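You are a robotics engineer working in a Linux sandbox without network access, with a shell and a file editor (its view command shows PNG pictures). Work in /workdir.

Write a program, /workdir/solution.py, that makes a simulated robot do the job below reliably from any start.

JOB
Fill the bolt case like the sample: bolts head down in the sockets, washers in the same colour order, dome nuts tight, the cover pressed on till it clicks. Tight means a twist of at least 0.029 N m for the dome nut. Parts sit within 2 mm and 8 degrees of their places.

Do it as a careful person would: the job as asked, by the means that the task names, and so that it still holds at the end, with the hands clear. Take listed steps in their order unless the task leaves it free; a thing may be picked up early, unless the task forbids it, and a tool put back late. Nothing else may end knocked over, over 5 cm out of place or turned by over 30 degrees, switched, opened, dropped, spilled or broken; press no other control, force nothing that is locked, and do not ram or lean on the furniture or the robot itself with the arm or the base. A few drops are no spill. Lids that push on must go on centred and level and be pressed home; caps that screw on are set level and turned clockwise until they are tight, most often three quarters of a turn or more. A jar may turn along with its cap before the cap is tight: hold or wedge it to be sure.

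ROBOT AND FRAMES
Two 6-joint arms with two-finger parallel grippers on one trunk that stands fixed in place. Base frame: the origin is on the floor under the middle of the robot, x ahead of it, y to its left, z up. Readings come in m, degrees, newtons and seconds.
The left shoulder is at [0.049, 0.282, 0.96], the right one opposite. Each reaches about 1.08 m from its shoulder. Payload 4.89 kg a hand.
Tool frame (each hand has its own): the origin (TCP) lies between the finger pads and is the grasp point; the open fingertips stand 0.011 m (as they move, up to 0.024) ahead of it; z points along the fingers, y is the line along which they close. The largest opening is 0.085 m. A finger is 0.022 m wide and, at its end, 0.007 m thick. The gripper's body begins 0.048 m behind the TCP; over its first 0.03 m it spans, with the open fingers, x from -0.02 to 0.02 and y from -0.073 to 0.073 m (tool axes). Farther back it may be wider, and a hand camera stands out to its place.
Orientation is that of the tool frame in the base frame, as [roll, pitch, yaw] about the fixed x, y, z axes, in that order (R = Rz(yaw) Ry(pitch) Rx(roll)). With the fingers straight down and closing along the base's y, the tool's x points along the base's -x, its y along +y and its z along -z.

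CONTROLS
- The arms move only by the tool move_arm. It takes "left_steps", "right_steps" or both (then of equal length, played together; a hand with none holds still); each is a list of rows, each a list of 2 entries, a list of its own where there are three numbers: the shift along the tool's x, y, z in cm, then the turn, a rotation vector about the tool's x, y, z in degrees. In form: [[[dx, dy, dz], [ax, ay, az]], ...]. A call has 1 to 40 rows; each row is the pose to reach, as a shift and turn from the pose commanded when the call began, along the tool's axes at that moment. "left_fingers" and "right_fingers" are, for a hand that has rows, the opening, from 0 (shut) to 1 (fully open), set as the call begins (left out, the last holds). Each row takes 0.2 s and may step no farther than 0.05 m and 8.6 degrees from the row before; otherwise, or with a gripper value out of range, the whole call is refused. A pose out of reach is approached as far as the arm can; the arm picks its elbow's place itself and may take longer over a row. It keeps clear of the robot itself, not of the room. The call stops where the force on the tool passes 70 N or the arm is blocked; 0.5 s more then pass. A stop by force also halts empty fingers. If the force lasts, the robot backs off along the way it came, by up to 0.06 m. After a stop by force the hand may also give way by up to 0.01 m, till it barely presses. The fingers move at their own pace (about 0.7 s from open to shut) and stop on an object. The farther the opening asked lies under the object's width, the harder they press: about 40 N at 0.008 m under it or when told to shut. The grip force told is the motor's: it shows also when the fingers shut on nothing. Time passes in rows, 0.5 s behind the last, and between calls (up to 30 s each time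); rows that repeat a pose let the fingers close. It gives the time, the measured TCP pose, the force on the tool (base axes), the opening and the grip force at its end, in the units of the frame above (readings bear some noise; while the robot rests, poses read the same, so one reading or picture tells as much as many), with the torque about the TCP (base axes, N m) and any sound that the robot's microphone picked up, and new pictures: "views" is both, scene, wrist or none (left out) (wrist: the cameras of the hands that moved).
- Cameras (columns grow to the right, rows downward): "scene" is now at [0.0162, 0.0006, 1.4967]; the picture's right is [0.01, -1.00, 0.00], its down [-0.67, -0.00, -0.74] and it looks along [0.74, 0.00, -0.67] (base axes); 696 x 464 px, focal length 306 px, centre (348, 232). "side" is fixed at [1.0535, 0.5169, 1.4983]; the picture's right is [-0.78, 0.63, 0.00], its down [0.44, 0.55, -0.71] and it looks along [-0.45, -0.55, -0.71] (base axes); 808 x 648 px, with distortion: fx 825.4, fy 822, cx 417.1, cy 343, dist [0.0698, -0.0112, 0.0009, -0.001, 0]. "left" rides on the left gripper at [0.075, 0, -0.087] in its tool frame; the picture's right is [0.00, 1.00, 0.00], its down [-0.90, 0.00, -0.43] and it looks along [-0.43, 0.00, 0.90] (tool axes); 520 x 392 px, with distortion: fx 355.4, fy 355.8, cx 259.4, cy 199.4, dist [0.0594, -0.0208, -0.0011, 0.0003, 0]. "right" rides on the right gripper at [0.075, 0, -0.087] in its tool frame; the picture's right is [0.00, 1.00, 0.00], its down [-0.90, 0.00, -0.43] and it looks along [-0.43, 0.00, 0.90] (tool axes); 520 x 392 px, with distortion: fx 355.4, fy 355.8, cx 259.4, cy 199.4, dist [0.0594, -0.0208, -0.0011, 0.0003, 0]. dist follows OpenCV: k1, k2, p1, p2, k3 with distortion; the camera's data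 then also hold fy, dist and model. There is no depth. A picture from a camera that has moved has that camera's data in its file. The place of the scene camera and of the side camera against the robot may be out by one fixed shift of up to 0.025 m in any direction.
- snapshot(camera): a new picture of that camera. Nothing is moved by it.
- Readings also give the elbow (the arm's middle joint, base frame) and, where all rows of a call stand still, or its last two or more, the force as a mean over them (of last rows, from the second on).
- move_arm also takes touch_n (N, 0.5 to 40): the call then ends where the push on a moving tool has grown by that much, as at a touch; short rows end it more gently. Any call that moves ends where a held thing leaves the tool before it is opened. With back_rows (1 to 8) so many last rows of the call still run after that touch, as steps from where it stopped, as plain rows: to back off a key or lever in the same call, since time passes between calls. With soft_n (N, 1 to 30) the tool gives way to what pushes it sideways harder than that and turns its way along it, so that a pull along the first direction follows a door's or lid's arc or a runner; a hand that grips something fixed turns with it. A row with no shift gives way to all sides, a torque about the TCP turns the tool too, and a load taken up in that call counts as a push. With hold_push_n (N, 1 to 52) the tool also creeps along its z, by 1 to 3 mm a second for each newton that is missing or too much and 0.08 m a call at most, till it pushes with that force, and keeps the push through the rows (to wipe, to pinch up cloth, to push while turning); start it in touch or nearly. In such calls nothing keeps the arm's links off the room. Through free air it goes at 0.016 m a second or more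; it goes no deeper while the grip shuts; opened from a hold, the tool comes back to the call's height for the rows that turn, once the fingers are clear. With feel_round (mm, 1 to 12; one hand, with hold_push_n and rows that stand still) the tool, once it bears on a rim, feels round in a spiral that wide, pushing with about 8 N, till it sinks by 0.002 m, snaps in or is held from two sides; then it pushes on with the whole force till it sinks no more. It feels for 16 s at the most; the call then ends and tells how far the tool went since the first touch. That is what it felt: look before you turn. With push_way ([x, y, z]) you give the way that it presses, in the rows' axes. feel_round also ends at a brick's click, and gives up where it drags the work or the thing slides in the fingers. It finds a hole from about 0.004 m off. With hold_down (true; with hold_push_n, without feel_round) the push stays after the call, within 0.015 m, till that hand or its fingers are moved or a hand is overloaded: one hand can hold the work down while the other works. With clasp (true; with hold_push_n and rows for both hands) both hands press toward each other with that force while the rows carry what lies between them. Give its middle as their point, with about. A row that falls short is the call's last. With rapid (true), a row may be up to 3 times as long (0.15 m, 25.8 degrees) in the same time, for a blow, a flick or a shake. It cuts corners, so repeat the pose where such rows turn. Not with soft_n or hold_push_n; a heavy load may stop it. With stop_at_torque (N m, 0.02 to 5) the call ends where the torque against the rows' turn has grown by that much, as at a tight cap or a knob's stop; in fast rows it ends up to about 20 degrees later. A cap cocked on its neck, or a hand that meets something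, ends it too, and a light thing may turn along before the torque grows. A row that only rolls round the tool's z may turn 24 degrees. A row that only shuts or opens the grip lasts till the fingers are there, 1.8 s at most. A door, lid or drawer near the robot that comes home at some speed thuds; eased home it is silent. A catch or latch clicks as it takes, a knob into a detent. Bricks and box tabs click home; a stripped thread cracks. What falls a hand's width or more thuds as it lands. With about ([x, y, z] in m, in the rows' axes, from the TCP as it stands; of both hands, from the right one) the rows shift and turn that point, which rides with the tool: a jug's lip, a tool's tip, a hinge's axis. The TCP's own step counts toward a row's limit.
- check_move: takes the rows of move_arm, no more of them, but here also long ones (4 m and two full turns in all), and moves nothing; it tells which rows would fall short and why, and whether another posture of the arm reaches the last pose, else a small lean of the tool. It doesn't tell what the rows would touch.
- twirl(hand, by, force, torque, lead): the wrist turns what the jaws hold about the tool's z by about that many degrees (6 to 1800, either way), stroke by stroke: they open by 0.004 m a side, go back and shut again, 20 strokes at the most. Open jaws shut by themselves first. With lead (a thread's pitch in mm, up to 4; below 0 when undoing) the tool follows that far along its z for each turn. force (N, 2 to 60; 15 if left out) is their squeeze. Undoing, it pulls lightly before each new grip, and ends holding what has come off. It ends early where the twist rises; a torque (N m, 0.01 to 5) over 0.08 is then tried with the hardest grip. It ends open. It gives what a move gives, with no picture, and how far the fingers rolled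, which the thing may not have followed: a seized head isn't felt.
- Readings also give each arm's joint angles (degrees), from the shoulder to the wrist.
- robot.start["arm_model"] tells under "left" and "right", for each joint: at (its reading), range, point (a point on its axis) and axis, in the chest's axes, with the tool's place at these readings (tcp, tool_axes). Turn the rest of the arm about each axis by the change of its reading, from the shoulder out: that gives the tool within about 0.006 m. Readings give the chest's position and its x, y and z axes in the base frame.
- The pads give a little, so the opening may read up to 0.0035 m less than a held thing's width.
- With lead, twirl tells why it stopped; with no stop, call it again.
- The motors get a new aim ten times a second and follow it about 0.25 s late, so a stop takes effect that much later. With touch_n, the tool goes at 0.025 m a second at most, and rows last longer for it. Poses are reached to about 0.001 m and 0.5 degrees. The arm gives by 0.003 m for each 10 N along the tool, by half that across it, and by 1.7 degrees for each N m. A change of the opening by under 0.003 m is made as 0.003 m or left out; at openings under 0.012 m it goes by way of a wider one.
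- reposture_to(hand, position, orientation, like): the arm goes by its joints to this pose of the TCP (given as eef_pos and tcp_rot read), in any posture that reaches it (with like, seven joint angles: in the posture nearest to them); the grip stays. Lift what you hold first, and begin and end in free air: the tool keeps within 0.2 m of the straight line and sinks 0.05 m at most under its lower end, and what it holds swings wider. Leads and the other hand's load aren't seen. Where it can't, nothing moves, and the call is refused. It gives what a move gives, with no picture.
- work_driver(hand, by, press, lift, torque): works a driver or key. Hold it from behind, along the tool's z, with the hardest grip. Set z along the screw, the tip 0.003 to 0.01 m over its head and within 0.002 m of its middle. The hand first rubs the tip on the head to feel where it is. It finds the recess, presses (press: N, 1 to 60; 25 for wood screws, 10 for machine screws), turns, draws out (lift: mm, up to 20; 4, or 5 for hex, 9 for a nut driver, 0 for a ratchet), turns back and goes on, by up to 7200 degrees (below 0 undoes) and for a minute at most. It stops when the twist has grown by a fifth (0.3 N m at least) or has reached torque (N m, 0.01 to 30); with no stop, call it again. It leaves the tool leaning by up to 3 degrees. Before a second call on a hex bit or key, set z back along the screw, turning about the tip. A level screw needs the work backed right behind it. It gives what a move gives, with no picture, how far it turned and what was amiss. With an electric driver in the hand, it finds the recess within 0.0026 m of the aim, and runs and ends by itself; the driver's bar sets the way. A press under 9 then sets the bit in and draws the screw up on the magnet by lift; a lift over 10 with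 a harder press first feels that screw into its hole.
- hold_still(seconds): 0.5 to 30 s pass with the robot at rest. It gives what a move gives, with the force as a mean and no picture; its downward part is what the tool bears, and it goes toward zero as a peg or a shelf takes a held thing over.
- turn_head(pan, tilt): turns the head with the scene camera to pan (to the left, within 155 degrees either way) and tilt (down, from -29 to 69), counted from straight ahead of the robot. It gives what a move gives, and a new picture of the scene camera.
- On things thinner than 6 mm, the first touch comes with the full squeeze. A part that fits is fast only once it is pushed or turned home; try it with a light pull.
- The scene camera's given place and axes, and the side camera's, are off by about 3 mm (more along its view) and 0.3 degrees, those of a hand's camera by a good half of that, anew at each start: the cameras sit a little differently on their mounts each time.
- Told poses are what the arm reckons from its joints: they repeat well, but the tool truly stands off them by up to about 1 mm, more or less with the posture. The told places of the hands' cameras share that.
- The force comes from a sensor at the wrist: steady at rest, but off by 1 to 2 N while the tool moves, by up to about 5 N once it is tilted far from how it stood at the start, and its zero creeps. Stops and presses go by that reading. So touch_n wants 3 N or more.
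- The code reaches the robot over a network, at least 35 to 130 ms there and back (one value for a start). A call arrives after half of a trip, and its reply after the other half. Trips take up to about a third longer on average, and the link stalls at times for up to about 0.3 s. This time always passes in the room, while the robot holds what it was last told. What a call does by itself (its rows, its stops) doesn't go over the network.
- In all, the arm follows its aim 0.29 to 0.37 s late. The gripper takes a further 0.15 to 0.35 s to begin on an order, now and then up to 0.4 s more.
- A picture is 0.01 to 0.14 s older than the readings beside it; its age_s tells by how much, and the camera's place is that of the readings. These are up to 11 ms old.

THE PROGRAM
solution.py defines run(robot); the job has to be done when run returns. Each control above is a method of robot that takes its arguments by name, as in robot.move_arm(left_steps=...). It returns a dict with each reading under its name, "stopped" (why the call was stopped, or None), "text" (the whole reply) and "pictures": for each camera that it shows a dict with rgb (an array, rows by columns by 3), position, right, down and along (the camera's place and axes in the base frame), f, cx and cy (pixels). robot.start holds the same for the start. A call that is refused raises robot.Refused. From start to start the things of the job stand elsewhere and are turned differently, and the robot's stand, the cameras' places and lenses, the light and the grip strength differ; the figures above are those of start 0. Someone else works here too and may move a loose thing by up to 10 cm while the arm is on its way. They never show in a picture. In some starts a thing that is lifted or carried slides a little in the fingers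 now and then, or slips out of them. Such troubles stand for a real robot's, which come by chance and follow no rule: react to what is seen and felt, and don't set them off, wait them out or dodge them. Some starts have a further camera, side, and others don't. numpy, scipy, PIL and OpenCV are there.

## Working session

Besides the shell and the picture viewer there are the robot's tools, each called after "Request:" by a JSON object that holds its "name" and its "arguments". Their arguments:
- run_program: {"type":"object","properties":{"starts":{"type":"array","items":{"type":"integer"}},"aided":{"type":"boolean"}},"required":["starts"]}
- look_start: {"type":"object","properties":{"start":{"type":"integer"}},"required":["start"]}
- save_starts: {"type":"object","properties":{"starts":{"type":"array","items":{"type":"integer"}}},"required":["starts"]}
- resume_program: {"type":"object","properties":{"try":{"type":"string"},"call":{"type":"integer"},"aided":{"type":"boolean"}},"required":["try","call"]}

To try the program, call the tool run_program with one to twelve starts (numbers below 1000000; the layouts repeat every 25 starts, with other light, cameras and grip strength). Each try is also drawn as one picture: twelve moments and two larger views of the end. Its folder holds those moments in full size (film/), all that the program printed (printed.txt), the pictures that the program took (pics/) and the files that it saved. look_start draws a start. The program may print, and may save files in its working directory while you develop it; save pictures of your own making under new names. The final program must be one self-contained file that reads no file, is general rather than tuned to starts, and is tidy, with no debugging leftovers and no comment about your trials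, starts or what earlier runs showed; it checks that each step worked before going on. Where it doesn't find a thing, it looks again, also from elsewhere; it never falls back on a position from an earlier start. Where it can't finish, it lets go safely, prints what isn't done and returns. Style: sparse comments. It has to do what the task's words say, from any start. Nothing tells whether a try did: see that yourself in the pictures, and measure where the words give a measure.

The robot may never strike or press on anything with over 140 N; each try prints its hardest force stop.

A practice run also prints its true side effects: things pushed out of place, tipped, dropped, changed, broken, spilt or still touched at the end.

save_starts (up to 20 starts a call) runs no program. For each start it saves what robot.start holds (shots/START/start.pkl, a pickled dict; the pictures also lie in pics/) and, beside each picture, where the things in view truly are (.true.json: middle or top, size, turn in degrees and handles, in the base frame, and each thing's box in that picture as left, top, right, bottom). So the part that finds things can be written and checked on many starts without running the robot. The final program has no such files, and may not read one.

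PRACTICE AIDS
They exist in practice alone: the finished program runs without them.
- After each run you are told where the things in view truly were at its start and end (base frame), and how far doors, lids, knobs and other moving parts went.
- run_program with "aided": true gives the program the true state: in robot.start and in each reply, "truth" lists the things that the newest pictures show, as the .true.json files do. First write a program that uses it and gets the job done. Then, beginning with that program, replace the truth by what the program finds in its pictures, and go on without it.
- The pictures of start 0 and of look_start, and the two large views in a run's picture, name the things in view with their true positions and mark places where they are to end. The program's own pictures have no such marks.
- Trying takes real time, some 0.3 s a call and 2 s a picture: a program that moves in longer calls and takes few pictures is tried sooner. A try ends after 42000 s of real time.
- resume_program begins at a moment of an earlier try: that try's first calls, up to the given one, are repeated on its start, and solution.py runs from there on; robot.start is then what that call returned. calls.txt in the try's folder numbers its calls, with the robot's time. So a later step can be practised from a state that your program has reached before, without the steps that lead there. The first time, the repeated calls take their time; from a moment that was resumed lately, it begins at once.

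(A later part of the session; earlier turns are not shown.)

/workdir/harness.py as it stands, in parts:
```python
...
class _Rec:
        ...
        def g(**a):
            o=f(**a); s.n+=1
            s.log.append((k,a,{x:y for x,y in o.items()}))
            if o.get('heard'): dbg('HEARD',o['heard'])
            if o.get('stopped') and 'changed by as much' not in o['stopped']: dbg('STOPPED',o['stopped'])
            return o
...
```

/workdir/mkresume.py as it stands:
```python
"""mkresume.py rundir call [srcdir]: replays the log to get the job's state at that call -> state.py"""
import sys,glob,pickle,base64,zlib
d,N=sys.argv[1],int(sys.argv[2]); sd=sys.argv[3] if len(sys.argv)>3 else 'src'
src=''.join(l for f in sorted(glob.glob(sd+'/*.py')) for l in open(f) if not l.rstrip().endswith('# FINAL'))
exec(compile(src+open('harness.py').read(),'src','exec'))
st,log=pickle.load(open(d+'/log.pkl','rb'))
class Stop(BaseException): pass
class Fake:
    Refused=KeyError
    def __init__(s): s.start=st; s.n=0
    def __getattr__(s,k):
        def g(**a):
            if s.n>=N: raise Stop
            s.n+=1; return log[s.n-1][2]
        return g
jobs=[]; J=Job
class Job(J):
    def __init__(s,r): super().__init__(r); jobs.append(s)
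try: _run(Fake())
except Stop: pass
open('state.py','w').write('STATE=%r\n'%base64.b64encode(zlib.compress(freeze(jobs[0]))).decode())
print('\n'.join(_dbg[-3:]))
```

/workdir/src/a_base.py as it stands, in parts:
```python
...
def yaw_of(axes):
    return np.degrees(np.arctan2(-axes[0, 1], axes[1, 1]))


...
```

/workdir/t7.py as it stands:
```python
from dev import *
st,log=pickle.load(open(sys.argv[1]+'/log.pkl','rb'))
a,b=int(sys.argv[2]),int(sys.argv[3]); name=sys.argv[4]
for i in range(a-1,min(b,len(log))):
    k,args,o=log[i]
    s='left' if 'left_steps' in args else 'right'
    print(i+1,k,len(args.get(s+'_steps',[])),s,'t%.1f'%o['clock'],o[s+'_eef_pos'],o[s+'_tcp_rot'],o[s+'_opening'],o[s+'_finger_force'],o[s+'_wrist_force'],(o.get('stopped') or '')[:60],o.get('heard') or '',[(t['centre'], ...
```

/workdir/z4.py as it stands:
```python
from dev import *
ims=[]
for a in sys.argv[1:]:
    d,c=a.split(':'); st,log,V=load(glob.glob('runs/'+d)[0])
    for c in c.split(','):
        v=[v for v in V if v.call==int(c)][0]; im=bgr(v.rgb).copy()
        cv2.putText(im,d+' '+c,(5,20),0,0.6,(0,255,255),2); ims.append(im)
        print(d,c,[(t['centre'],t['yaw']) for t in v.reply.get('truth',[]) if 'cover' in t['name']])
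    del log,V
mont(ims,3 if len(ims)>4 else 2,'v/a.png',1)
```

Request:
{"name": "run_program", "arguments": {"starts": [0,3,7,18], "aided": true}}

```text
start 0: the program ran to its end; ended at 1325 s after 439 calls; force stops 0; side effects: none; picture: runs/030_start0/film.png
truly, at the start (base frame, m): short plate bolt middle [0.772, 0.265, 0.808], turned 87.0 degrees; blue trim washer middle [0.706, 0.177, 0.803], turned 92.0 degrees; short plate bolt middle [0.742, -0.201, 0.808], turned 65.0 degrees; red trim washer middle [0.768, 0.203, 0.803], turned 68.0 degrees; short plate bolt middle [0.817, 0.252, 0.808], turned -137.0 degrees; purple trim washer middle [0.736, 0.255, 0.803], turned -92.0 degrees; short plate bolt middle [0.705, 0.217, 0.808], turned 70.0 degrees; green trim washer middle [0.811, 0.146, 0.803], turned 136.0 degrees; dome nut middle [0.778, -0.147, 0.806], turned -98.0 degrees; dome nut middle [0.867, -0.206, 0.806], turned 45.0 degrees; dome nut middle [0.912, -0.23, 0.806], turned 61.0 degrees; dome nut middle [0.782, -0.201, 0.806], turned 43.0 degrees; clear case cover middle [0.716, 0.051, 0.817], turned -86.0 degrees; bolt case tray middle [0.8, -0.005, 0.81], turned -90.0 degrees; finished sample middle [0.895, -0.005, 0.834], turned -90.0 degrees
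truly, at the end (base frame, m): short plate bolt middle [0.8, 0.052, 0.821], turned 150.0 degrees; blue trim washer middle [0.8, 0.053, 0.82], turned 30.0 degrees; short plate bolt middle [0.668, -0.054, 0.808], turned 120.0 degrees; red trim washer middle [0.8, 0.014, 0.82], turned -105.0 degrees; short plate bolt middle [0.801, 0.014, 0.821], turned -90.0 degrees; purple trim washer middle [0.8, -0.024, 0.82], turned -107.0 degrees; short plate bolt middle [0.8, -0.024, 0.821], turned 30.0 degrees; green trim washer middle [0.805, -0.06, 0.82], turned 165.0 degrees; dome nut middle [0.778, -0.147, 0.806], turned -98.0 degrees; dome nut middle [0.835, -0.226, 0.805], turned -98.0 degrees; dome nut middle [0.912, -0.23, 0.806], turned 61.0 degrees; dome nut middle [0.799, -0.062, 0.829], turned 19.0 degrees; clear case cover middle [0.716, 0.051, 0.817], turned -86.0 degrees
truly, parts that move: parcel scale tare button slides from 0 (shut) to 2 (open) mm: -0 at the start, -0 to -0 on the way, -0 at the end; navy box lid turns from 0 (shut) to 150 (open) degrees: -0 at the start, -0 to -0 on the way, -0 at the end
Stopped: a nut does not get tight. Not done: nut 1, nut 2, nut 3, nut 4, set the cover on, press the cover home.

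start 3: the program ran to its end; ended at 2128 s after 648 calls; force stops 0; side effects: none; picture: runs/030_start3/film.png
truly, at the start (base frame, m): short plate bolt middle [0.869, 0.39, 0.808], turned -93.0 degrees; blue trim washer middle [0.884, 0.345, 0.803], turned 110.0 degrees; short plate bolt middle [0.967, 0.234, 0.808], turned 139.0 degrees; red trim washer middle [0.819, 0.27, 0.803], turned 166.0 degrees; short plate bolt middle [0.839, -0.093, 0.808], turned -77.0 degrees; purple trim washer middle [0.73, 0.321, 0.803], turned -97.0 degrees; short plate bolt middle [0.856, 0.262, 0.808], turned 110.0 degrees; green trim washer middle [0.962, -0.045, 0.803], turned -93.0 degrees; dome nut middle [0.798, -0.066, 0.806], turned -76.0 degrees; dome nut middle [0.774, -0.096, 0.806], turned -50.0 degrees; dome nut middle [0.973, -0.088, 0.806], turned -86.0 degrees; dome nut middle [0.837, -0.13, 0.806], turned -127.0 degrees; clear case cover middle [0.754, 0.1, 0.817], turned -97.0 degrees
truly, at the end (base frame, m): short plate bolt middle [0.85, 0.038, 0.821], turned 148.0 degrees; blue trim washer middle [0.85, 0.152, 0.82], turned -24.0 degrees; short plate bolt middle [0.85, 0.076, 0.821], turned 27.0 degrees; red trim washer middle [0.85, 0.114, 0.82], turned 30.0 degrees; short plate bolt middle [0.85, 0.114, 0.821], turned 147.0 degrees; purple trim washer middle [0.85, 0.076, 0.82], turned -97.0 degrees; short plate bolt middle [0.85, 0.153, 0.821], turned -89.0 degrees; green trim washer middle [0.85, 0.038, 0.82], turned 127.0 degrees; dome nut middle [0.85, 0.114, 0.829], turned 57.0 degrees; dome nut middle [0.85, 0.038, 0.829], turned 173.0 degrees; dome nut middle [0.85, 0.076, 0.829], turned -146.0 degrees; dome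 nut middle [0.948, -0.001, 0.805], turned -90.0 degrees; clear case cover middle [0.75, 0.366, 0.817], turned -97.0 degrees
truly, parts that move: parcel scale tare button slides from 0 (shut) to 2 (open) mm: -0 at the start, -0 to -0 on the way, -0 at the end; navy box lid turns from 0 (shut) to 150 (open) degrees: -0 at the start, -0 to -0 on the way, -0 at the end
Stopped: a nut lies where the fingers can't take it. Not done: nut 4, set the cover on, press the cover home.

start 7: the program ran to its end; ended at 383 s after 97 calls; force stops 0; side effects: none; picture: runs/030_start7/film.png
truly, at the start (base frame, m): short plate bolt middle [0.83, -0.159, 0.808], turned 138.0 degrees; blue trim washer middle [0.718, 0.144, 0.803], turned -161.0 degrees; short plate bolt middle [0.734, 0.279, 0.808], turned -97.0 degrees; red trim washer middle [0.9, 0.183, 0.803], turned 20.0 degrees; short plate bolt middle [0.875, 0.112, 0.808], turned 148.0 degrees; purple trim washer middle [0.716, 0.057, 0.803], turned 126.0 degrees; short plate bolt middle [0.778, 0.16, 0.808], turned -94.0 degrees; green trim washer middle [0.836, 0.304, 0.803], turned 140.0 degrees; dome nut middle [0.79, -0.209, 0.806], turned -23.0 degrees; dome nut middle [0.754, -0.198, 0.806], turned -16.0 degrees; dome nut middle [0.886, -0.244, 0.806], turned 18.0 degrees; dome nut middle [0.754, -0.152, 0.806], turned -172.0 degrees; clear case cover middle [0.699, -0.064, 0.817], turned -94.0 degrees; bolt case tray middle [0.8, -0.005, 0.81], turned -90.0 degrees; finished sample middle [0.895, -0.005, 0.834], turned -90.0 degrees
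truly, at the end (base frame, m): short plate bolt middle [0.73, -0.065, 0.804], turned 135.0 degrees; blue trim washer middle [0.718, 0.144, 0.803], turned -161.0 degrees; short plate bolt middle [0.8, -0.024, 0.821], turned -90.0 degrees; red trim washer middle [0.9, 0.183, 0.803], turned 20.0 degrees; short plate bolt middle [0.91, 0.104, 0.804], turned -163.0 degrees; purple trim washer middle [0.716, 0.057, 0.803], turned 126.0 degrees; short plate bolt middle [0.8, -0.062, 0.821], turned -89.0 degrees; green trim washer middle [0.836, 0.304, 0.803], turned 140.0 degrees; dome nut middle [0.79, -0.209, 0.806], turned -23.0 degrees; dome nut middle [0.754, -0.198, 0.806], turned -16.0 degrees; dome nut middle [0.886, -0.244, 0.806], turned 18.0 degrees; dome nut middle [0.754, -0.152, 0.806], turned -172.0 degrees; clear case cover middle [0.699, -0.064, 0.817], turned -94.0 degrees
truly, parts that move: parcel scale tare button slides from 0 (shut) to 2 (open) mm: -0 at the start, -0 to -0 on the way, -0 at the end
Stopped: row 1 steps farther than a row can; nothing moved. Not done: bolt 3, bolt 4, washer 1, washer 2, washer 3, washer 4, nut 1, nut 2, nut 3, nut 4, set the cover on, press the cover home.

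start 18: the program ran to its end; ended at 2176 s after 681 calls; force stops 0; side effects: none; picture: runs/030_start18/film.png
truly, at the start (base frame, m): short plate bolt middle [0.926, 0.059, 0.808], turned 179.0 degrees; blue trim washer middle [0.907, 0.096, 0.803], turned 92.0 degrees; short plate bolt middle [0.775, -0.187, 0.808], turned -85.0 degrees; red trim washer middle [0.868, 0.204, 0.803], turned 137.0 degrees; short plate bolt middle [0.953, -0.245, 0.808], turned -141.0 degrees; purple trim washer middle [0.938, 0.157, 0.803], turned -84.0 degrees; short plate bolt middle [0.871, 0.167, 0.808], turned 40.0 degrees; green trim washer middle [0.894, 0.057, 0.803], turned -167.0 degrees; dome nut middle [0.808, -0.197, 0.806], turned 123.0 degrees; dome nut middle [0.836, -0.159, 0.806], turned -22.0 degrees; dome nut middle [0.824, -0.231, 0.806], turned -106.0 degrees; dome nut middle [0.885, -0.244, 0.806], turned 98.0 degrees; clear case cover middle [0.82, -0.029, 0.817], turned 87.0 degrees
truly, at the end (base frame, m): short plate bolt middle [0.9, -0.049, 0.821], turned 30.0 degrees; blue trim washer middle [0.9, -0.049, 0.82], turned 93.0 degrees; short plate bolt middle [0.9, -0.086, 0.821], turned 27.0 degrees; red trim washer middle [0.9, -0.086, 0.82], turned -3.0 degrees; short plate bolt middle [0.9, -0.163, 0.821], turned 87.0 degrees; purple trim washer middle [0.9, -0.125, 0.82], turned 149.0 degrees; short plate bolt middle [0.9, -0.125, 0.821], turned -92.0 degrees; green trim washer middle [0.9, -0.163, 0.82], turned 41.0 degrees; dome nut middle [0.85, -0.242, 0.805], turned 98.0 degrees; dome nut middle [0.9, -0.086, 0.829], turned 54.0 degrees; dome nut middle [0.9, -0.125, 0.829], turned 144.0 degrees; dome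 nut middle [0.9, -0.163, 0.829], turned -39.0 degrees; clear case cover middle [0.824, -0.036, 0.817], turned 87.0 degrees
truly, parts that move: parcel scale tare button slides from 0 (shut) to 2 (open) mm: -0 at the start, -0 to -0 on the way, -0 at the end; navy box lid turns from 0 (shut) to 150 (open) degrees: -0 at the start, -0 to -0 on the way, -0 at the end
Stopped: the lying nut was a lying nut at 11 degrees. Not done: nut 4, set the cover on, press the cover home.
```

```bash
cd /workdir; cp -r src src_030; cat > g.sh <<'E'
# g.sh run from to: the main events
awk -F'[][]' -v a=${2:-0} -v b=${3:-99999} '$2>=a && $2<=b' runs/$1/debug.txt | grep -E 'INJECTED|MISHAP|STOPPED|HEARD|relay|stray|rescue|pick|grip |look |==|felt|bolt tip|nut top' | sed 's/  */ /g; s/hue 0 //; s/the .* arm injected drop/inj/' | grep -v 'MISHAP inj' | cut -c1-${4:-140}
E
sh g.sh 030_start0 30
```

```text
[31] == bolt 1 119
[32] pick bolt [815.6 251.3 800.3] yaw 43 sh 0.86 b 0.45 left 0.8656 0 0 -2.254 -14.89
[34] look bolt [816.5 252.1 798.7] yaw 43 sh 0.76 b 0.37
[37] grip 5.1 37.5 [ 0.3138 -0.1714 0.0906] bolt(817,252,808 y-137 t0)
[40] INJECTED DROP bolt row 11 of 17 at [ 0. -56.8 87.5]
[45] stray areas [124.]
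[45] rescue lying bolt [816.6 51.5 812.8] yaw 11 sh 0.86 b 0.37 13.5 right 24.32 7.5 0 11.31 15
[50] grip 17.3 39.7 [ 0.1293 0.0788 -0.5694] bolt(817,51,817 y-157 t101)
[56] pick bolt [ 742. -202.4 800.3] yaw 4 sh 0.90 b 0.48 right 1.551 0 0 3.877 30.11
[57] look bolt [ 741.8 -200.5 800. ] yaw 6 sh 0.79 b 0.24
[60] grip 5.6 38.1 [ 0.4895 -0.1705 0.5844] bolt(742,-201,808 y65 t0)
[69] bolt tip 11.79 bolt(800,-62,821 y88 t0)
[69] == bolt 2 257
[70] pick bolt [772.5 264.3 798.7] yaw 27 sh 0.88 b 0.48 left 1.573 0 0 -17.55 -14.89
[72] look bolt [772.1 264.7 798.7] yaw 27 sh 0.76 b 0.36
[75] grip 5.1 37.7 [0.6908 0.0386 0.3906] bolt(773,265,808 y87 t0)
[77] HEARD thud
[78] INJECTED DROP bolt row 6 of 17 at [-15.8 141.8 87.1]
[81] stray areas [25.5]
[81] rescue lying bolt [824.5 -35.9 810.8] yaw 180 sh 0.88 b 0.36 11.5 right 35.67 0 -10 0 -60
[86] grip 0 30.2 [-0.2052 -0.2807 -1.2058] 
[87] MISHAP the grip missed the bolt
[88] stray areas [0.]
[88] pick bolt [704. 216.4 800.3] yaw 7 sh 0.93 b 0.54 left 2.034 0 0 7.243 -29.89
[90] look bolt [705.2 216.2 798.7] yaw 10 sh 0.76 b 0.24
[93] grip 5.6 37.2 [ 0.0531 -0.0466 -0.0094] bolt(705,216,808 y70 t0)
[108] bolt tip 11.6 bolt(800,-24,821 y30 t0)
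[108] == bolt 3 363.6
[110] pick lying bolt [668.9 -52. 800. ] yaw 304 sh 0.70 b 0.30 right 14.95 1.2 -55 -56.12 -56.12
[111] look lying bolt [669.4 -51.9 800. ] yaw 303 sh 0.51 b 0.19
[116] grip 5.6 36.7 [ 0.4772 0.1694 -0.0903] bolt(671,-55,804 y-151 t101)
[121] pick bolt [667.2 -48.9 800. ] yaw 303 sh 0.70 b 0.19 right 2.209 0 0 2.939 30.11
[122] look bolt [665.2 -46.3 800. ] yaw 2 sh 0.81 b 0.25
[125] grip 5.6 37.1 [ 0.0734 -0.1034 0.1844] bolt(665,-47,808 y-118 t0)
[136] bolt tip 11.89 bolt(800,14,821 y-90 t0)
[136] == bolt 4 434.1
[137] pick lying bolt [776.7 275.6 798.7] yaw 241 sh 0.65 b 0.25 left 15.44 1.2 -55 -119.4 -119.4
[139] look lying bolt [777.7 276.7 798.7] yaw 241 sh 0.41 b 0.11
[144] grip 5.6 36.8 [ 0.1841 0.3155 -0.5841] bolt(776,274,804 y65 t101)
[149] pick bolt [779.1 280.1 798.7] yaw 240 sh 0.65 b 0.11 left 1.416 0 0 0.4091 -29.89
[150] look bolt [779.7 282.5 798.7] yaw -0 sh 0.77 b 0.30
[153] grip 5.6 37.6 [ 0.0941 -0.487 -0.3094] bolt(780,282,808 y-121 t0)
[155] HEARD thud
[156] INJECTED DROP bolt row 7 of 15 at [ -5.9 122.2 88.3]
[159] stray areas [0.]
[159] pick bolt [785.2 222.7 798.7] yaw 41 sh 0.81 b 0.20 left 10.1 0 0 56.3 -14.89
[161] look bolt [785.2 223.1 798.7] yaw 45 sh 0.75 b 0.24
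[164] grip 5.6 37.2 [ 0.2422 0.0943 -0.0094] bolt(785,224,808 y-135 t0)
[177] bolt tip 11.68 bolt(800,52,821 y150 t0)
[177] == washer 1 551.9
[179] pick washer [810.3 145.2 798.7] yaw 0 sh 0.78 hue 147 b 0.00 left 4.757 0 0 -15 -15
[181] look washer [810.5 145.9 798.7] yaw 0 sh 0.63 hue 148 b 0.00
[184] grip 19.5 39.6 [ 0.2872 -0.3296 0.1126] wash(811,146,803 y136 t0)
[187] INJECTED DROP washer row 11 of 15 at [ -0.1 -57. 56.2]
[190] stray areas [60.3]
[190] rescue lying washer [799.1 -64.8 815.8] yaw 135 sh 0.78 hue 148 b 0.00 16.5 left 32.85 0 10 -45 -15
[196] grip 5.1 37.9 [ 0.746 0.2936 -0.9265] bolt(799,-63,821 y90 t2)
[202] relay to [ 0.7102 -0.0648 0.7993] None
[202] pick washer [842.5 7.4 798.7] yaw 0 sh 0.54 hue 136 b 0.00 left 30.32 7.5 10 0 -75
[203] look washer [844.2 8.3 798.7] yaw 0 sh 0.45 hue 146 b 0.00
[206] grip 19.5 39.5 [-0.041 -0.1727 -0.2265] wash(846,9,803 y-137 t0)
[211] pick washer [710.6 -65. 798.7] yaw -75 sh 0.54 hue 146 b 0.00 left 8.258 0 0 -75.23 -30
[212] look washer [710.6 -65.1 798.7] yaw 0 sh 0.62 hue 145 b 0.00
[215] grip 19.5 39.5 [0.0003 0.0032 0.2126] wash(711,-66,803 y148 t0)
[221] == washer 2 708.6
[223] pick washer [735.9 253.6 798.7] yaw 0 sh 0.85 hue -87 b 0.00 left 4.733 0 0 0 -15
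[225] look washer [734.8 254.7 798.7] yaw 0 sh 0.61 hue -97 b 0.00
[228] grip 20 39.6 [0.7709 0.678 0.3126] wash(736,255,803 y-92 t0)
[240] == washer 3 756.7
[242] pick washer [768.2 202.1 798.7] yaw 0 sh 0.74 b 0.00 left 4.693 0 0 -15 -15
[244] look washer [768. 202.6 798.7] yaw 0 sh 0.43 hue -1 b 0.00
[247] grip 19.5 39.7 [0.6065 0.0682 0.3126] wash(769,203,803 y67 t0)
[249] HEARD thud
[250] INJECTED DROP washer row 7 of 15 at [-4.8 50.2 91.5]
[253] stray areas [4.9 3.9]
[253] pick washer [785.2 146.9 798.7] yaw 0 sh 0.56 hue 1 b 0.00 left 4.427 0 0 -15 -15
[255] look washer [784.7 147.6 798.7] yaw 0 sh 0.38 hue -1 b 0.00
[258] grip 20 39.7 [ 0.088 0.5813 -0.3874] wash(785,148,803 y-105 t180)
[266] == washer 4 839.5
[268] pick washer [705.1 177. 798.7] yaw 0 sh 0.86 hue -139 b 0.00 left 5.176 0 0 0 -15
[270] look washer [704.8 176.7 798.7] yaw 0 sh 0.67 hue -138 b 0.00
[273] grip 20 39.2 [ 0.9751 -0.3437 0.5126] wash(706,177,803 y92 t0)
[276] INJECTED DROP washer row 10 of 14 at [-0.3 58.1 56.5]
[279] stray areas [0.]
[279] relay to [ 0.7102 -0.0648 0.7993] None
[279] pick washer [772.9 107.5 798.7] yaw 0 sh 0.71 hue -140 b 0.00 left 121.5 7.5 35 -90 75
[281] look washer [772.9 103.7 798.7] yaw 0 sh 0.25 hue -138 b 0.00
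[281] MISHAP there is no room to grip the washer
[281] rescue lying washer [772.9 103.7 804.3] yaw 0 sh 0.71 hue -138 b 0.00 5 right 36.92 0 0 90 75
[287] grip 18.9 39.7 [ 0.0321 -0.2543 -1.0936] wash(773,108,805 y89 t12)
[293] pick washer [711. -60.9 800. ] yaw 0 sh 0.79 hue -139 b 0.00 right 9.113 0 0 75 30
[294] look washer [711.6 -61.3 800. ] yaw 0 sh 0.54 hue -142 b 0.00
[297] grip 18.9 40.1 [-0.0305 0.0281 0.1064] wash(711,-61,803 y75 t0)
[303] == nut 1 985
[304] pick nut [ 865.6 -205.2 798.7] yaw 41 sh 0.75 b -1.11 right 14.56 0 0 11.3 15
[305] look nut [ 866.8 -205.6 800. ] yaw 46 sh 0.61 b -0.27
[308] grip 9.9 39.8 [0.1763 0.1712 0.0322] nut(866,-206,806 y46 t0)
[311] INJECTED DROP nut row 9 of 13 at [ -0.3 -57.2 57.5]
[313] stray areas [10.3 8.3 2. 2. ]
[313] pick nut [ 743.7 -159.4 800. ] yaw 42 sh 0.78 b -0.67 right 14.26 0 0 11.56 15
[314] look nut [ 743.3 -159.4 800. ] yaw 40 sh 0.66 b -0.29
[317] grip 9.9 40.1 [-0.1113 -0.1164 0.0322] nut(743,-160,806 y40 t0)
```

```bash
cd /workdir; sh g.sh 030_start3 30 9999 125 | grep -vE 'look (bolt|nut|washer)|bolt tip|nut top' | grep -vE 'grip (5\.[16]|19\.5|20|9\.9|9\.4) .* t0\)$' | head -100
```

```text
[30] == bolt 1 112.4
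[31] pick bolt [858.7 262.3 798.6] yaw -4 sh 0.87 b 0.69 left 1.422 0 0 11.09 -15.05
[38] INJECTED DROP bolt row 10 of 15 at [ 0.1 -57. 87.5]
[42] stray areas [96.5]
[42] rescue lying bolt [846.9 223. 799.8] yaw 180 sh 0.87 b 0.27 0 left 19.39 0 0 -90 -75
[47] grip 11.5 31.9 [ 0.8858 -0.3124 -0.9694] bolt(847,221,804 y-95 t102)
[53] pick bolt [869.4 390.9 798.6] yaw 27 sh 0.83 b 0.43 left 1.873 0 0 -17.94 -15.05
[57] grip 5.3 29.7 [ 0.3117 -0.3197 -0.4156] bolt(869,390,808 y-93 t0)
[66] == bolt 2 238.4
[67] pick bolt [839.2 -94.4 800.4] yaw 45 sh 0.83 b 0.70 left 12.06 4 10 0.2772 -15.05
[74] INJECTED DROP bolt row 10 of 13 at [ 0.2 -18.7 57.5]
[78] stray areas [118.1 7.8]
[78] rescue lying bolt [835.7 52.6 813.3] yaw 180 sh 0.83 b 0.31 13.5 right 58.9 5 15 105 90
[84] grip 3.9 28.2 [ 0.8 -0.1 2.4] bolt(850,38,821 y-90 t0) bolt(840,58,817 y-77 t99)
[90] pick bolt [966.3 234. 799.3] yaw 19 sh 0.80 b 0.59 left 15.96 4 10 -55.87 -45.05
[95] grip 5.3 29.3 [ 0.1856 -0.0467 -0.1528] bolt(968,234,808 y139 t0)
[108] == bolt 3 389.2
[109] relay to [ 0.7201 -0.025 0.7998] -120
[109] pick lying bolt [731.2 -19.9 800.4] yaw 108 sh 0.81 b 0.56 right 10.99 0 0 -71.81 60
[111] look lying bolt [731.1 -19.1 799.3] yaw 108 sh 0.62 b 0.24
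[116] grip 11.5 31.7 [-0.6942 0.2432 -0.6694] bolt(730,-17,804 y-73 t101)
[121] pick lying bolt [720.8 -24.5 799.3] yaw 240 sh 0.81 b 0.24 left 14.47 1.2 -55 -120 -120
[123] look lying nut [724.5 -18.7 800.4] yaw 328 sh 0.52 b -0.07
[123] MISHAP the lying bolt was a lying nut at 328 degrees
[123] relay to [ 0.7801 -0.025 0.7998] -60
[123] pick lying bolt [722. 219.1 799.3] yaw 4 sh 0.67 b 0.08 left 9.225 -7.5 0 3.869 -60
[124] look lying bolt [722.8 218.7 800.4] yaw 3 sh 0.71 b 0.24
[129] grip 11.5 32 [-0.4792 0.0061 -1.0694] bolt(725,219,804 y-94 t101)
[134] pick lying bolt [779.7 -25.8 800.4] yaw -60 sh 0.71 b 0.24 right 13.42 1.2 -55 -60.1 -60.1
[136] look lying bolt [779.2 -24.7 799.3] yaw 301 sh 0.36 b 0.10
[137] MISHAP the bolt was not where it had been
[137] pick lying bolt [779.3 -25. 799.3] yaw 300 sh 0.70 b 0.28 right 14.91 1.2 -55 -59.54 -59.54
[138] look lying bolt [779.1 -24.6 799.3] yaw 300 sh 0.44 b 0.12
[143] grip 5.6 29.6 [ 0.5231 0.0391 -0.2903] bolt(781,-28,804 y-155 t101)
[148] pick bolt [777.2 -21.1 799.3] yaw 300 sh 0.70 b 0.12 left 1.834 0 0 -30.35 -0.0478
[156] INJECTED DROP bolt row 9 of 13 at [-0.2 18.4 57.5]
[160] stray areas [107.3 2. ]
[160] rescue lying bolt [838.5 90.5 813.3] yaw 180 sh 0.73 b 0.29 13.5 right 97.92 7.5 27 105 60
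[166] grip 5.6 29.6 [ 0.6906 -0.1233 0.1179] bolt(850,77,821 y151 t0) bolt(838,94,821 y-99 t1)
[172] pick bolt [761.6 -12. 799.3] yaw 36 sh 0.78 b 0.19 left 4.248 0 0 -69.44 -15.05
[177] grip 5.3 30 [-0.0643 0.2363 0.5844] bolt(762,-12,808 y-143 t0)
[186] == bolt 4 683.2
[187] pick lying bolt [721.3 -24.5 800.4] yaw 238 sh 0.81 b 0.09 left 14.77 1.2 -55 -121.5 -121.5
[188] look lying bolt [721.8 -24.7 800.4] yaw 238 sh 0.39 b 0.11
[189] MISHAP the bolt was not where it had been
[189] pick lying bolt [721.4 -24.8 800.4] yaw 238 sh 0.67 b 0.31 left 14.99 1.2 -55 -121.6 -121.6
[190] look lying bolt [721.3 -24.7 800.4] yaw 238 sh 0.40 b 0.11
[191] MISHAP the bolt was not where it had been
[191] pick lying bolt [721.3 -24.9 800.4] yaw 238 sh 0.69 b 0.29 left 15.71 1.2 -55 -122.3 -122.3
[192] look lying bolt [721.4 -24.9 800.4] yaw 238 sh 0.41 b 0.11
[197] grip 5.6 29.7 [ 0.0372 -0.1305 -0.5903] bolt(720,-27,804 y57 t101)
[202] pick bolt [723.7 -21.6 800.4] yaw 238 sh 0.69 b 0.11 left 1.737 0 0 -32.47 -0.0478
[219] == washer 1 819.5
[220] pick washer [960.5 -45.9 800.4] yaw 0 sh 0.68 hue 139 b 0.00 right 30.35 5 20 45 30
[225] grip 18.8 31.4 [-0.7047 0.02 0.1171] wash(962,-44,803 y-99 t0)
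[235] == washer 2 857.8
[237] pick washer [730.2 321.2 799.3] yaw 0 sh 0.73 hue -88 b 0.00 left 7.711 0 0 0 -15
[241] grip 19.6 31.4 [-0.0452 -0.2473 -0.8936] wash(730,321,803 y-97 t0)
[243] HEARD thud
[244] INJECTED DROP washer row 9 of 17 at [-15.8 11.3 93.6]
[248] stray areas [19.6]
[257] relay to [0.7501 0.365 0.7998] -7.327
[257] pick cover [754.7 100.4 799.3] yaw -7 sh 0.82 b 0.00 left 11.56 0 0 82.67 82.67
[258] look cover [754.3 99.2 800.4] yaw -7 sh 0.61 b 0.00
[261] grip 48.7 13.4 [0.1617 0.043 0.7375] cove(754,100,817 y-97 t0)
[266] relay to [ 0.7301 -0.005 0.7998] -180
[266] pick lying washer [789.1 190.8 800.4] yaw 111 sh 0.55 hue -86 b 0.00 left 34.87 -7.5 0 35.67 -75
[267] look lying washer [792.6 191.3 800.4] yaw 108 sh 0.42 hue -94 b 0.00
[272] grip 6.4 31.8 [ 0.158 -0.4161 -1.2936] wash(791,190,810 y-148 t90)
[277] pick lying washer [729.7 -4.6 800.4] yaw -0 sh 0.55 hue -94 b 0.00 right 3.03 -4 -25 -0.2336 -0.2336
[279] look lying washer [728.1 -1.9 799.3] yaw 13 sh 0.54 hue -89 b 0.00
[284] grip 19.9 31.9 [-0.123 -0.3455 -0.8541] wash(729,-2,810 y105 t90)
[289] pick washer [723.8 -2.8 799.3] yaw 13 sh 0.55 hue -89 b 0.00 left 7.692 0 0 -16.66 -15
[294] grip 19.3 32.4 [-0.7094 -0.1835 -0.2936] wash(721,-1,803 y22 t180)
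[304] == washer 3 1174
[305] pick washer [819.7 269.7 800.4] yaw 0 sh 0.76 hue 1 b 0.00 left 7.762 0 0 0 -15
[309] grip 19.9 31.7 [ 0.1887 -0.3253 -0.0936] wash(819,270,803 y167 t0)
[317] == washer 4 1203
[318] pick washer [883.3 344.4 800.4] yaw 0 sh 0.79 hue -137 b 0.00 left 8.121 0 0 0 -15
[322] grip 19.3 31.7 [-0.1103 -0.3831 0.4064] wash(884,345,803 y110 t0)
[325] INJECTED DROP washer row 10 of 14 at [ 0.1 56.9 57. ]
[329] stray areas [375.8 2. ]
[329] rescue lying washer [854.8 189.1 804.8] yaw 180 sh 0.79 hue -139 b 0.00 5 left 102.4 -7.5 -30 90 -15
[334] grip 19.6 31.4 [ 0.5651 0.4722 -0.5214] wash(855,189,809 y79 t17)
[340] pick washer [729.4 94.9 800.4] yaw 0 sh 0.76 hue -139 b 0.00 left 7.638 0 0 -15 -15
[344] grip 19.6 31.7 [0.0318 0.0673 0.3064] wash(730,95,803 y-24 t0)
[350] == nut 1 1298
[351] pick nut [798.7 -66.8 800.4] yaw 38 sh 0.84 b -2.55 left 22.34 0 0 7.955 15
[355] grip 10.1 31.5 [0.1485 0.1125 0.0322] nut(798,-65,806 y-73 t0)
[358] INJECTED DROP nut row 8 of 12 at [ 0.1 -57. 57.8]
[360] stray areas [26. 24.5 23.5 5.9]
[360] rescue lying nut [854.1 48.2 823.3] yaw 60 sh 0.84 b -0.20 23.5 right 33.1 4 10 59.53 30
[366] grip 0 25.9 [ 0.2382 0.0738 -0.9058] bolt(850,38,821 y-90 t0) wash(850,39,820 y-116 t0)
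[367] MISHAP the grip missed the nut
[369] stray areas [0.]
[369] pick nut [774.1 -96.3 800.4] yaw 9 sh 0.83 b -2.35 left 20.58 0 0 -20.51 -15
[373] grip 10.1 31.2 [-0.0116 0.1172 0.0322] nut(774,-96,806 y-50 t0)
[430] == nut 2 1511
[431] pick nut [ 836.7 -130.2 799.3] yaw 2 sh 0.86 b -1.00 left 35.58 5 15 -27.63 -15
[435] grip 10.1 31.4 [0.6048 0.1581 0.1234] nut(837,-130,806 y-132 t0)
```

```bash
cd /workdir; sh g.sh 030_start7 40 9999 135; tail -3 runs/030_start7/calls.txt;  sh g.sh 030_start18 30 9999 125 | grep -vE 'look (bolt|nut|washer)|bolt tip|nut top|pick (bolt|nut|washer)' | grep -vE 'grip (5\.[16]|19\.5|20|9\.9|9\.4) .* t0\)$' | head -90
```

```text
[40] == bolt 1 192.3
[41] pick bolt [ 829.5 -157.3 799.5] yaw 28 sh 0.91 b 1.40 right 0.3723 0 0 13.41 15.34
[42] look bolt [ 829.4 -158.8 799.5] yaw 19 sh 0.82 b 0.37
[45] grip 5.6 22.9 [ 0.2031 -0.0997 0.0907] bolt(830,-159,808 y138 t0)
[48] INJECTED DROP bolt row 8 of 11 at [ 0.1 -57.2 56.7]
[52] stray areas [0.]
[52] pick bolt [778.7 159.5 799.7] yaw 32 sh 0.86 b 0.94 left 0.8874 0 0 -13.06 -14.66
[54] look bolt [778.2 159.8 799.7] yaw 27 sh 0.74 b 0.33
[57] grip 5.6 23 [-0.243 0.1681 0.0844] bolt(778,160,808 y-93 t0)
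[70] bolt tip 11.8 bolt(800,-62,821 y-89 t0)
[70] == bolt 2 297.6
[72] pick bolt [734.6 278. 799.7] yaw 23 sh 0.89 b 0.41 left 2.01 0 0 -21.7 -14.66
[74] look bolt [733.7 278.5 799.7] yaw 23 sh 0.76 b 0.36
[77] grip 5.2 22.4 [-0.0617 0.0293 -0.3156] bolt(734,279,808 y-98 t0)
[86] bolt tip 11.8 bolt(800,-24,821 y-90 t0)
[86] == bolt 3 344
[88] pick bolt [873.9 111. 799.5] yaw 12 sh 0.89 b 0.92 left 13.99 2 5 -77.7 0.3359
[90] look bolt [875.3 111.1 799.7] yaw 28 sh 0.71 b 0.26
[93] grip 5.2 22.8 [ 0.6106 -0.0349 0.0191] bolt(876,112,808 y148 t0)
[94] STOPPED stopped in row 6 (left hand): the held thing left the tool; the commanded pose is now the measured one
94 372.8 s move_arm
95 375.9 s move_arm
96 383.1 s move_arm
[31] == bolt 1 120.9
[39] INJECTED DROP bolt row 9 of 12 at [ -0.1 -56.4 57.2]
[43] stray areas [150.4 14.7 10.8 10.8]
[43] rescue lying bolt [936.6 -92.2 806.6] yaw 8 sh 0.87 b 0.30 7.5 right 28.76 4 10 8.13 15
[48] grip 5.6 20.4 [-0.3607 0.6059 0.1065] bolt(937,-92,809 y107 t58)
[69] == bolt 2 266.5
[77] INJECTED DROP bolt row 10 of 14 at [ -0.2 -18.8 57.9]
[79] stray areas [5.9 4.9]
[92] == bolt 3 333.8
[93] relay to [0.7801 0.0751 0.7991] -120
[93] pick lying bolt [ 768.2 -133.5 799.6] yaw 185 sh 0.75 b 0.25 right 12.95 7.5 0 5.212 60
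[94] look lying bolt [ 767.7 -133.4 799.6] yaw 186 sh 0.55 b 0.23
[99] grip 11.5 21.8 [ 0.4469 -0.1207 -0.6571] bolt(765,-134,804 y90 t101)
[104] pick lying bolt [779.9 74.8 799.6] yaw 240 sh 0.75 b 0.23 left 17.76 1.2 -55 -120.2 -120.2
[106] look lying bolt [780. 74.1 798.5] yaw 239 sh 0.38 b 0.11
[107] MISHAP the bolt was not where it had been
[107] pick lying bolt [779.6 73.7 798.5] yaw 239 sh 0.73 b 0.22 left 19.8 1.2 -55 -120.7 -120.7
[108] look lying bolt [780.1 74.2 798.5] yaw 240 sh 0.45 b 0.16
[113] grip 5.6 20.7 [ 0.184 0.4125 -0.366 ] bolt(779,72,804 y143 t101)
[126] INJECTED DROP bolt row 10 of 14 at [-0.1 19.5 57.4]
[130] stray areas [107.3 8.8]
[130] rescue lying bolt [887.1 -66.9 812.6] yaw 168 sh 0.77 b 0.21 13.5 right 49.63 5 20 2.905 15
[135] grip 10 21.1 [-0.1067 0.0937 -1.3358] bolt(887,-67,821 y155 t0)
[158] == bolt 4 595.9
[159] rescue lying bolt [ 947.8 -126. 804.1] yaw 280 sh 0.75 b 1.37 5 right 45.22 0 10 -5.027 15
[164] grip 4 18.1 [ 0.0961 -0.3493 -0.9935] bolt(947,-132,804 y-91 t98)
[170] relay to [0.7801 0.0751 0.7991] -120
[170] pick lying bolt [ 770.3 -137.7 799.6] yaw 287 sh 0.74 b 0.19 left 14.83 0 0 16.99 -30
[172] look lying bolt [ 769.1 -139. 798.5] yaw 286 sh 0.67 b 0.33
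[177] grip 16.1 22.4 [-0.4617 0.1881 -1.3451] bolt(770,-138,805 y105 t88)
[182] relay to [0.7801 0.0751 0.7991] -120
[182] pick lying bolt [781.5 74.9 798.5] yaw 240 sh 0.74 b 0.33 left 11.89 0 0 -30.13 -30
[183] look lying bolt [781.9 76.6 798.5] yaw 239 sh 0.67 b 0.37
[188] grip 16.1 22 [ 0.1574 -0.075 -0.7451] bolt(783,77,806 y61 t86)
[193] relay to [0.7801 0.0751 0.7991] -120
[193] pick lying bolt [780.4 74.9 798.5] yaw 240 sh 0.74 b 0.37 left 11.87 0 0 -29.96 -30
[194] look lying bolt [781.7 76. 798.5] yaw 240 sh 0.61 b 0.32
[199] grip 16.3 21.9 [-0.0737 -0.2037 -0.6451] bolt(782,77,805 y-120 t96)
[204] relay to [0.7801 0.0751 0.7991] -120
[204] pick lying bolt [780.2 75.1 798.5] yaw 240 sh 0.74 b 0.32 left 11.88 0 0 -30.1 -30
[205] look lying bolt [781.1 76.8 798.5] yaw 240 sh 0.61 b 0.34
[210] grip 16.3 21.8 [ 0.0711 0.1622 -0.4451] bolt(782,78,804 y-119 t99)
[215] relay to [0.7801 0.0751 0.7991] -120
[215] pick lying bolt [780. 74.9 798.5] yaw 240 sh 0.74 b 0.34 left 11.87 0 0 -29.95 -30
[216] look lying bolt [781.2 77.2 798.5] yaw 240 sh 0.59 b 0.31
[221] grip 16.3 21.5 [ 0.2226 -0.2339 -0.4451] bolt(782,78,804 y-119 t98)
[226] MISHAP the bolt could not be got ready
[226] pick lying bolt [780.1 74.9 798.5] yaw 240 sh 0.74 b 0.31 left 19.62 1.2 -55 -120.2 -120.2
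[227] look lying bolt [782. 77.7 798.5] yaw 240 sh 0.40 b 0.11
[228] MISHAP the bolt was not where it had been
[228] relay to [0.7801 0.0851 0.7991] -120
[228] pick lying bolt [781.6 77.3 798.5] yaw 241 sh 0.78 b 0.38 right 9.691 7.5 0 60.51 60
[230] look lying bolt [781.8 77.8 799.6] yaw 240 sh 0.46 b 0.13
[235] grip 11.5 21.8 [ 0.2865 0.0913 -0.7571] bolt(781,75,804 y-120 t101)
[240] pick lying bolt [779.7 85.1 799.6] yaw 240 sh 0.78 b 0.13 left 17.81 1.2 -55 -119.9 -119.9
[242] look lying bolt [780.1 84.8 798.5] yaw 240 sh 0.41 b 0.15
[247] grip 5.6 20 [ 0.3506 0.1096 -0.366 ] bolt(779,82,804 y-120 t101)
[266] == washer 1 915
[271] grip 19.2 21.9 [-0.3838 -0.1128 -0.0961] wash(893,57,803 y-170 t0)
[274] INJECTED DROP washer row 9 of 15 at [ 0.5 -57.4 91.2]
[278] stray areas [436.6]
[278] rescue lying washer [891.3 -65.4 812.6] yaw 180 sh 0.82 hue 147 b 0.00 13.5 right 55.57 5 15 75 15
[283] grip 19.6 22.4 [ 0.2962 -0.2597 -0.8961] wash(892,-66,816 y-135 t180)
[293] grip 19.6 21.9 [ 0.3716 -0.2652 0.1187] wash(770,-135,803 y165 t180)
[299] == washer 2 1042
[300] relay to [ 0.7701 -0.0049 0.7991] None
[305] grip 19.2 21.8 [-0.185 0.6536 0.0649] wash(939,158,803 y-85 t0)
[315] grip 19.6 22.1 [-0.544 -0.1589 0.0187] wash(771,-3,803 y-85 t0)
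[318] INJECTED DROP washer row 11 of 14 at [ -0.3 -19. 57.8]
[322] stray areas [409.6]
[322] rescue lying washer [ 885.6 -111. 815.6] yaw 141 sh 0.75 hue -94 b 0.00 16.5 right 44.57 -7.5 0 -8.66 15
[327] grip 18.7 21.6 [ 0.1561 0.2124 -1.4813] wash(886,-111,816 y-116 t0)
[337] grip 18.7 22.3 [ 0.3646 -0.3626 0.1187] wash(770,-136,803 y-93 t0)
[343] == washer 3 1211
[349] grip 19.6 22 [-0.39 0.2344 -0.4586] wash(868,204,803 y137 t0)
[361] == washer 4 1249
[368] grip 19.2 21.8 [-0.0128 0.3995 -0.4841] wash(907,96,803 y93 t0)
[371] INJECTED DROP washer row 8 of 13 at [ 0.1 56.7 90.3]
[374] stray areas [8.3 8.3 2.9 2. ]
[379] grip 18.7 21.2 [0.0208 0.1337 0.3159] wash(935,39,803 y93 t0)
[389] == nut 1 1336
[395] grip 10 21.3 [ 0.4391 0.0393 -0.1554] nut(885,-244,806 y92 t0)
[454] == nut 2 1489
[459] grip 10 21.6 [0.0656 0.3121 0.2446] nut(808,-197,806 y125 t0)
[462] INJECTED DROP nut row 6 of 12 at [ 0.5 -19.2 91.3]
[466] stray areas [1.96]
[470] grip 10 22.2 [ 0.1844 -0.5629 -0.1554] nut(824,-231,806 y-108 t0)
[529] == nut 3 1692
[534] grip 10 22.2 [-0.0357 0.226 -0.4206] nut(836,-158,806 y-19 t0)
[537] INJECTED DROP nut row 10 of 13 at [-0.2 18.3 57.5]
```

```bash
cd /workdir; sh g.sh 030_start3 480 9999 125 | head -30; echo; sh g.sh 030_start18 537 9999 125 | head -40; sed -i 's/except Stop: pass/except Stop: import traceback; TB=sys.exc_info()[2]/' mkresume.py; cat >> mkresume.py <<'E'
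if len(sys.argv)>4:
    while TB:
        f=TB.tb_frame; print(f.f_code.co_name,end=' ')
        if f.f_code.co_name=='follow': print(np.round(np.array(f.f_locals['rows'][:3]),2).tolist(),len(f.f_locals['rows']))
        if f.f_code.co_name=='travel': print([(np.round(p,3),round(yaw_of(a)),np.round(a[:,2],2)) for p,a in [f.f_locals['start'],*f.f_locals['corners'],f.f_locals['end']]])
        TB=TB.tb_next
E
python mkresume.py runs/030_start7 96 src_030 tb | tail -4
```

```text
[519] nut top 18.66 bolt(850,76,821 y27 t0) wash(850,76,820 y-97 t180) nut(850,76,829 y-146 t0)
[519] == nut 3 1739
[521] relay to [ 0.7301 -0.005 0.7998] -150
[521] pick lying nut [834.3 -39.8 800.4] yaw 88 sh 0.82 b -0.68 right 9.874 0 0 -92.3 30
[523] look lying nut [834.4 -38.9 799.3] yaw 90 sh 0.68 b -0.35
[528] grip 11.5 31.7 [ 0.8233 -0.2733 -0.7694] nut(835,-37,805 y98 t90)
[533] pick lying nut [729.9 -5. 799.3] yaw 210 sh 0.82 b -0.35 left 16.27 -11.9 -55 -149.9 -149.9
[535] look lying nut [730.1 -5.6 800.4] yaw 209 sh 0.59 b -0.13
[540] grip 11.5 31.4 [-0.8484 -0.2344 -0.5903] nut(728,-6,805 y-30 t90)
[545] pick nut [733.8 -4. 800.4] yaw 209 sh 0.82 b -0.13 left 21.49 0 0 -1.029 0
[546] look nut [735.2 -3.1 800.4] yaw 29 sh 0.57 b -0.19
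[549] grip 10.1 32.1 [0.1884 0.0891 0.0322] nut(735,-3,806 y-152 t0)
[552] INJECTED DROP nut row 10 of 13 at [-0.1 19.2 57. ]
[556] stray areas [100.4]
[556] rescue lying nut [832.9 93.3 813.3] yaw 0 sh 0.82 b -0.19 13.5 left 24.34 -7.5 0 0 -15
[561] grip 10.1 32 [ 0.1527 -0.0564 -0.8694] nut(832,94,819 y-152 t0)
[567] pick nut [729.7 95.1 800.4] yaw 10 sh 0.57 b -0.08 left 20.64 0 0 -19.52 0
[568] look nut [730.2 94.9 800.4] yaw 13 sh 0.57 b -0.20
[571] grip 10.1 32.3 [ 0.2062 -0.0023 -0.3678] nut(730,96,806 y-167 t0)
[632] nut top 18.09 wash(850,114,820 y30 t0) bolt(850,114,821 y147 t0) nut(850,114,829 y57 t0)
[632] == nut 4 2034
[635] MISHAP a nut lies where the fingers can't take it
[636] MISHAP a nut lies where the fingers can't take it
[637] MISHAP a nut lies where the fingers can't take it
[638] MISHAP a nut lies where the fingers can't take it
[639] MISHAP a nut lies where the fingers can't take it
[640] MISHAP a nut lies where the fingers can't take it
[641] MISHAP a nut lies where the fingers can't take it
[642] MISHAP a nut lies where the fingers can't take it
[643] MISHAP a nut lies where the fingers can't take it

[537] INJECTED DROP nut row 10 of 13 at [-0.2 18.3 57.5]
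[539] stray areas [28.4 23.5]
[539] rescue lying nut [897.5 -77.8 822.6] yaw 94 sh 0.76 b -0.09 23.5 right 40.2 7.5 10 94.24 15
[544] grip 0 17.6 [ 0.3593 0.0954 -1.3935] bolt(900,-86,821 y150 t0) wash(899,-86,820 y122 t0)
[545] MISHAP the grip missed the nut
[546] stray areas [10.8 10.3 8.8 6.9]
[546] relay to [0.8101 0.0851 0.7991] 90
[546] pick lying nut [ 837.9 -145.2 799.6] yaw 15 sh 0.87 b -0.45 right 26.03 0 0 -75.25 0
[547] look lying nut [ 837.9 -145.7 799.6] yaw 17 sh 0.76 b -0.31
[552] grip 12 22.1 [ 0.0251 -0.3029 -0.3571] nut(838,-146,805 y-167 t92)
[557] pick lying nut [809.8 85.7 799.6] yaw 90 sh 0.87 b -0.31 left 13.24 -11.9 -55 90.1 90.1
[559] look lying nut [809.3 81.1 798.5] yaw 89 sh 0.72 b -0.35
[564] grip 11.5 22.3 [-0.6263 -0.3729 -0.566 ] nut(810,85,805 y-151 t90)
[569] pick nut [809.7 77.2 798.5] yaw 89 sh 0.87 b -0.35 right 27.59 2 5 -60.56 45
[571] look nut [809.5 76.7 799.6] yaw 29 sh 0.60 b -0.20
[574] grip 10 21.4 [-0.485 0.6114 0.0794] nut(810,76,806 y89 t0)
[631] nut top 18.48 bolt(900,-86,821 y27 t0) wash(900,-86,820 y-3 t0) nut(900,-86,829 y54 t0)
[631] == nut 4 1955
[632] pick lying nut [ 781.9 -205.9 799.6] yaw 294 sh 0.73 b -0.57 right 9.08 -11.9 -55 -66.42 -66.42
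[633] look lying nut [ 781.5 -204.9 799.6] yaw 293 sh 0.63 b -0.19
[638] grip 11.5 22.3 [-0.0795 -0.3865 -0.178 ] nut(783,-208,805 y23 t90)
[643] pick nut [ 779.8 -201.3 799.6] yaw 293 sh 0.73 b -0.19 right 26.88 4 10 22.56 75
[644] look nut [ 779. -199.5 799.6] yaw 53 sh 0.52 b -0.09
[647] grip 10 21.5 [-0.1746 0.1652 0.4081] nut(779,-200,806 y-67 t0)
[650] INJECTED DROP nut row 8 of 15 at [-17.1 34.8 89.6]
[654] stray areas [3.9]
[654] relay to [ 0.7701 -0.0049 0.7991] None
[654] pick nut [1064.7 177.9 798.5] yaw 40 sh 0.54 b -0.03 left 87.19 7.5 35 9.882 -15
[656] look lying nut [1060.4 178.1 798.5] yaw 281 sh 0.44 b -0.01
[656] MISHAP the nut was a lying nut at 281 degrees
[656] relay to [0.7701 0.0551 0.7991] 150
[656] pick lying nut [1060.4 178.1 798.5] yaw 281 sh 0.54 b -0.13 left 123.5 7.5 35 11.27 -120
[657] look lying nut [1061. 177.4 798.5] yaw 279 sh 0.44 b -0.02
[662] STOPPED stopped in row 4 (left hand): the held thing left the tool; the commanded pose is now the measured one
[662] grip 0 12.1 [0.2845 0.68 1.3943] 
[663] MISHAP the grip missed the nut
[663] relay to [0.7701 0.0551 0.7991] 150
[663] pick lying nut [1061. 177.4 798.5] yaw 279 sh 0.54 b -0.02 left 123.4 7.5 35 9.443 -120
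[664] look lying nut [1060.8 178.6 798.5] yaw 285 sh 0.48 b -0.02
[664] MISHAP there is no room to grip the nut
Stopped: 'right'. Not done: bolt 1, bolt 2, bolt 3, bolt 4, washer 1, washer 2, washer 3, washer 4, nut 1, nut 2, nut 3, nut 4, set the cover on, press the cover home.
pick bolt [ 829.5 -157.3  799.5] yaw 28 sh 0.91 hue 0 b 1.40 right 0.3723 0 0 13.41 15.34
  look bolt [ 829.4 -158.8  799.5] yaw 19 sh 0.82 hue 0 b 0.37
  grip 5.6 22.9 [ 0.2031 -0.0997  0.0907] bolt(830,-159,808 y138 t0)Traceback (most recent call last):
  File "/workdir/mkresume.py", line 24, in <module>
    while TB:
          ^^
NameError: name 'TB' is not defined
```

```bash
cd /workdir; sed -i "s/^exec(compile(src+open('harness.py').read()/import re; _inj=re.search(r'^INJECT=.*',open(d+'\/solution.py').read(),re.M); src+='\\\\n'+(_inj[0] if _inj else '')+'\\\\n'\nexec(compile(src+open('harness.py').read()/" mkresume.py; python mkresume.py runs/030_start7 96 src_030 tb | tail -4;  python z4.py 030_start18:650,656,539 030_start3:635,360 030_start0:190 >/dev/null; python t7.py runs/030_start18 654 654 nut | cut -c100-600
```

```text
MISHAP the left arm injected drop
<module> run attempt recover scan look_at go travel [(array([0.541, 0.42 , 1.059]), 0, array([ 0., -0., -1.])), (array([0.541, 0.42 , 1.059]), 0, array([ 0., -0., -1.])), (array([0.522, 0.42 , 0.949]), 0, array([ 0.1 ,  0.  , -0.99])), (array([0.522, 0.42 , 0.949]), 0, array([ 0.1 ,  0.  , -0.99]))]
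_dropping follow [[[0.47, 0.01, 2.76], [-0.05, -1.45, -0.02]], [[0.94, 0.01, 5.51], [-0.1, -2.9, -0.04]], [[1.4, 0.02, 8.27], [-0.15, -4.35, -0.07]]] 6
g .4]   [([0.85, -0.242, 0.805], 98.0, 90), ([0.9, -0.086, 0.829], 54.0, 0), ([0.9, -0.125, 0.829], 144.0, 0), ([0.9, -0.163, 0.829], -39.0, 0)]
```

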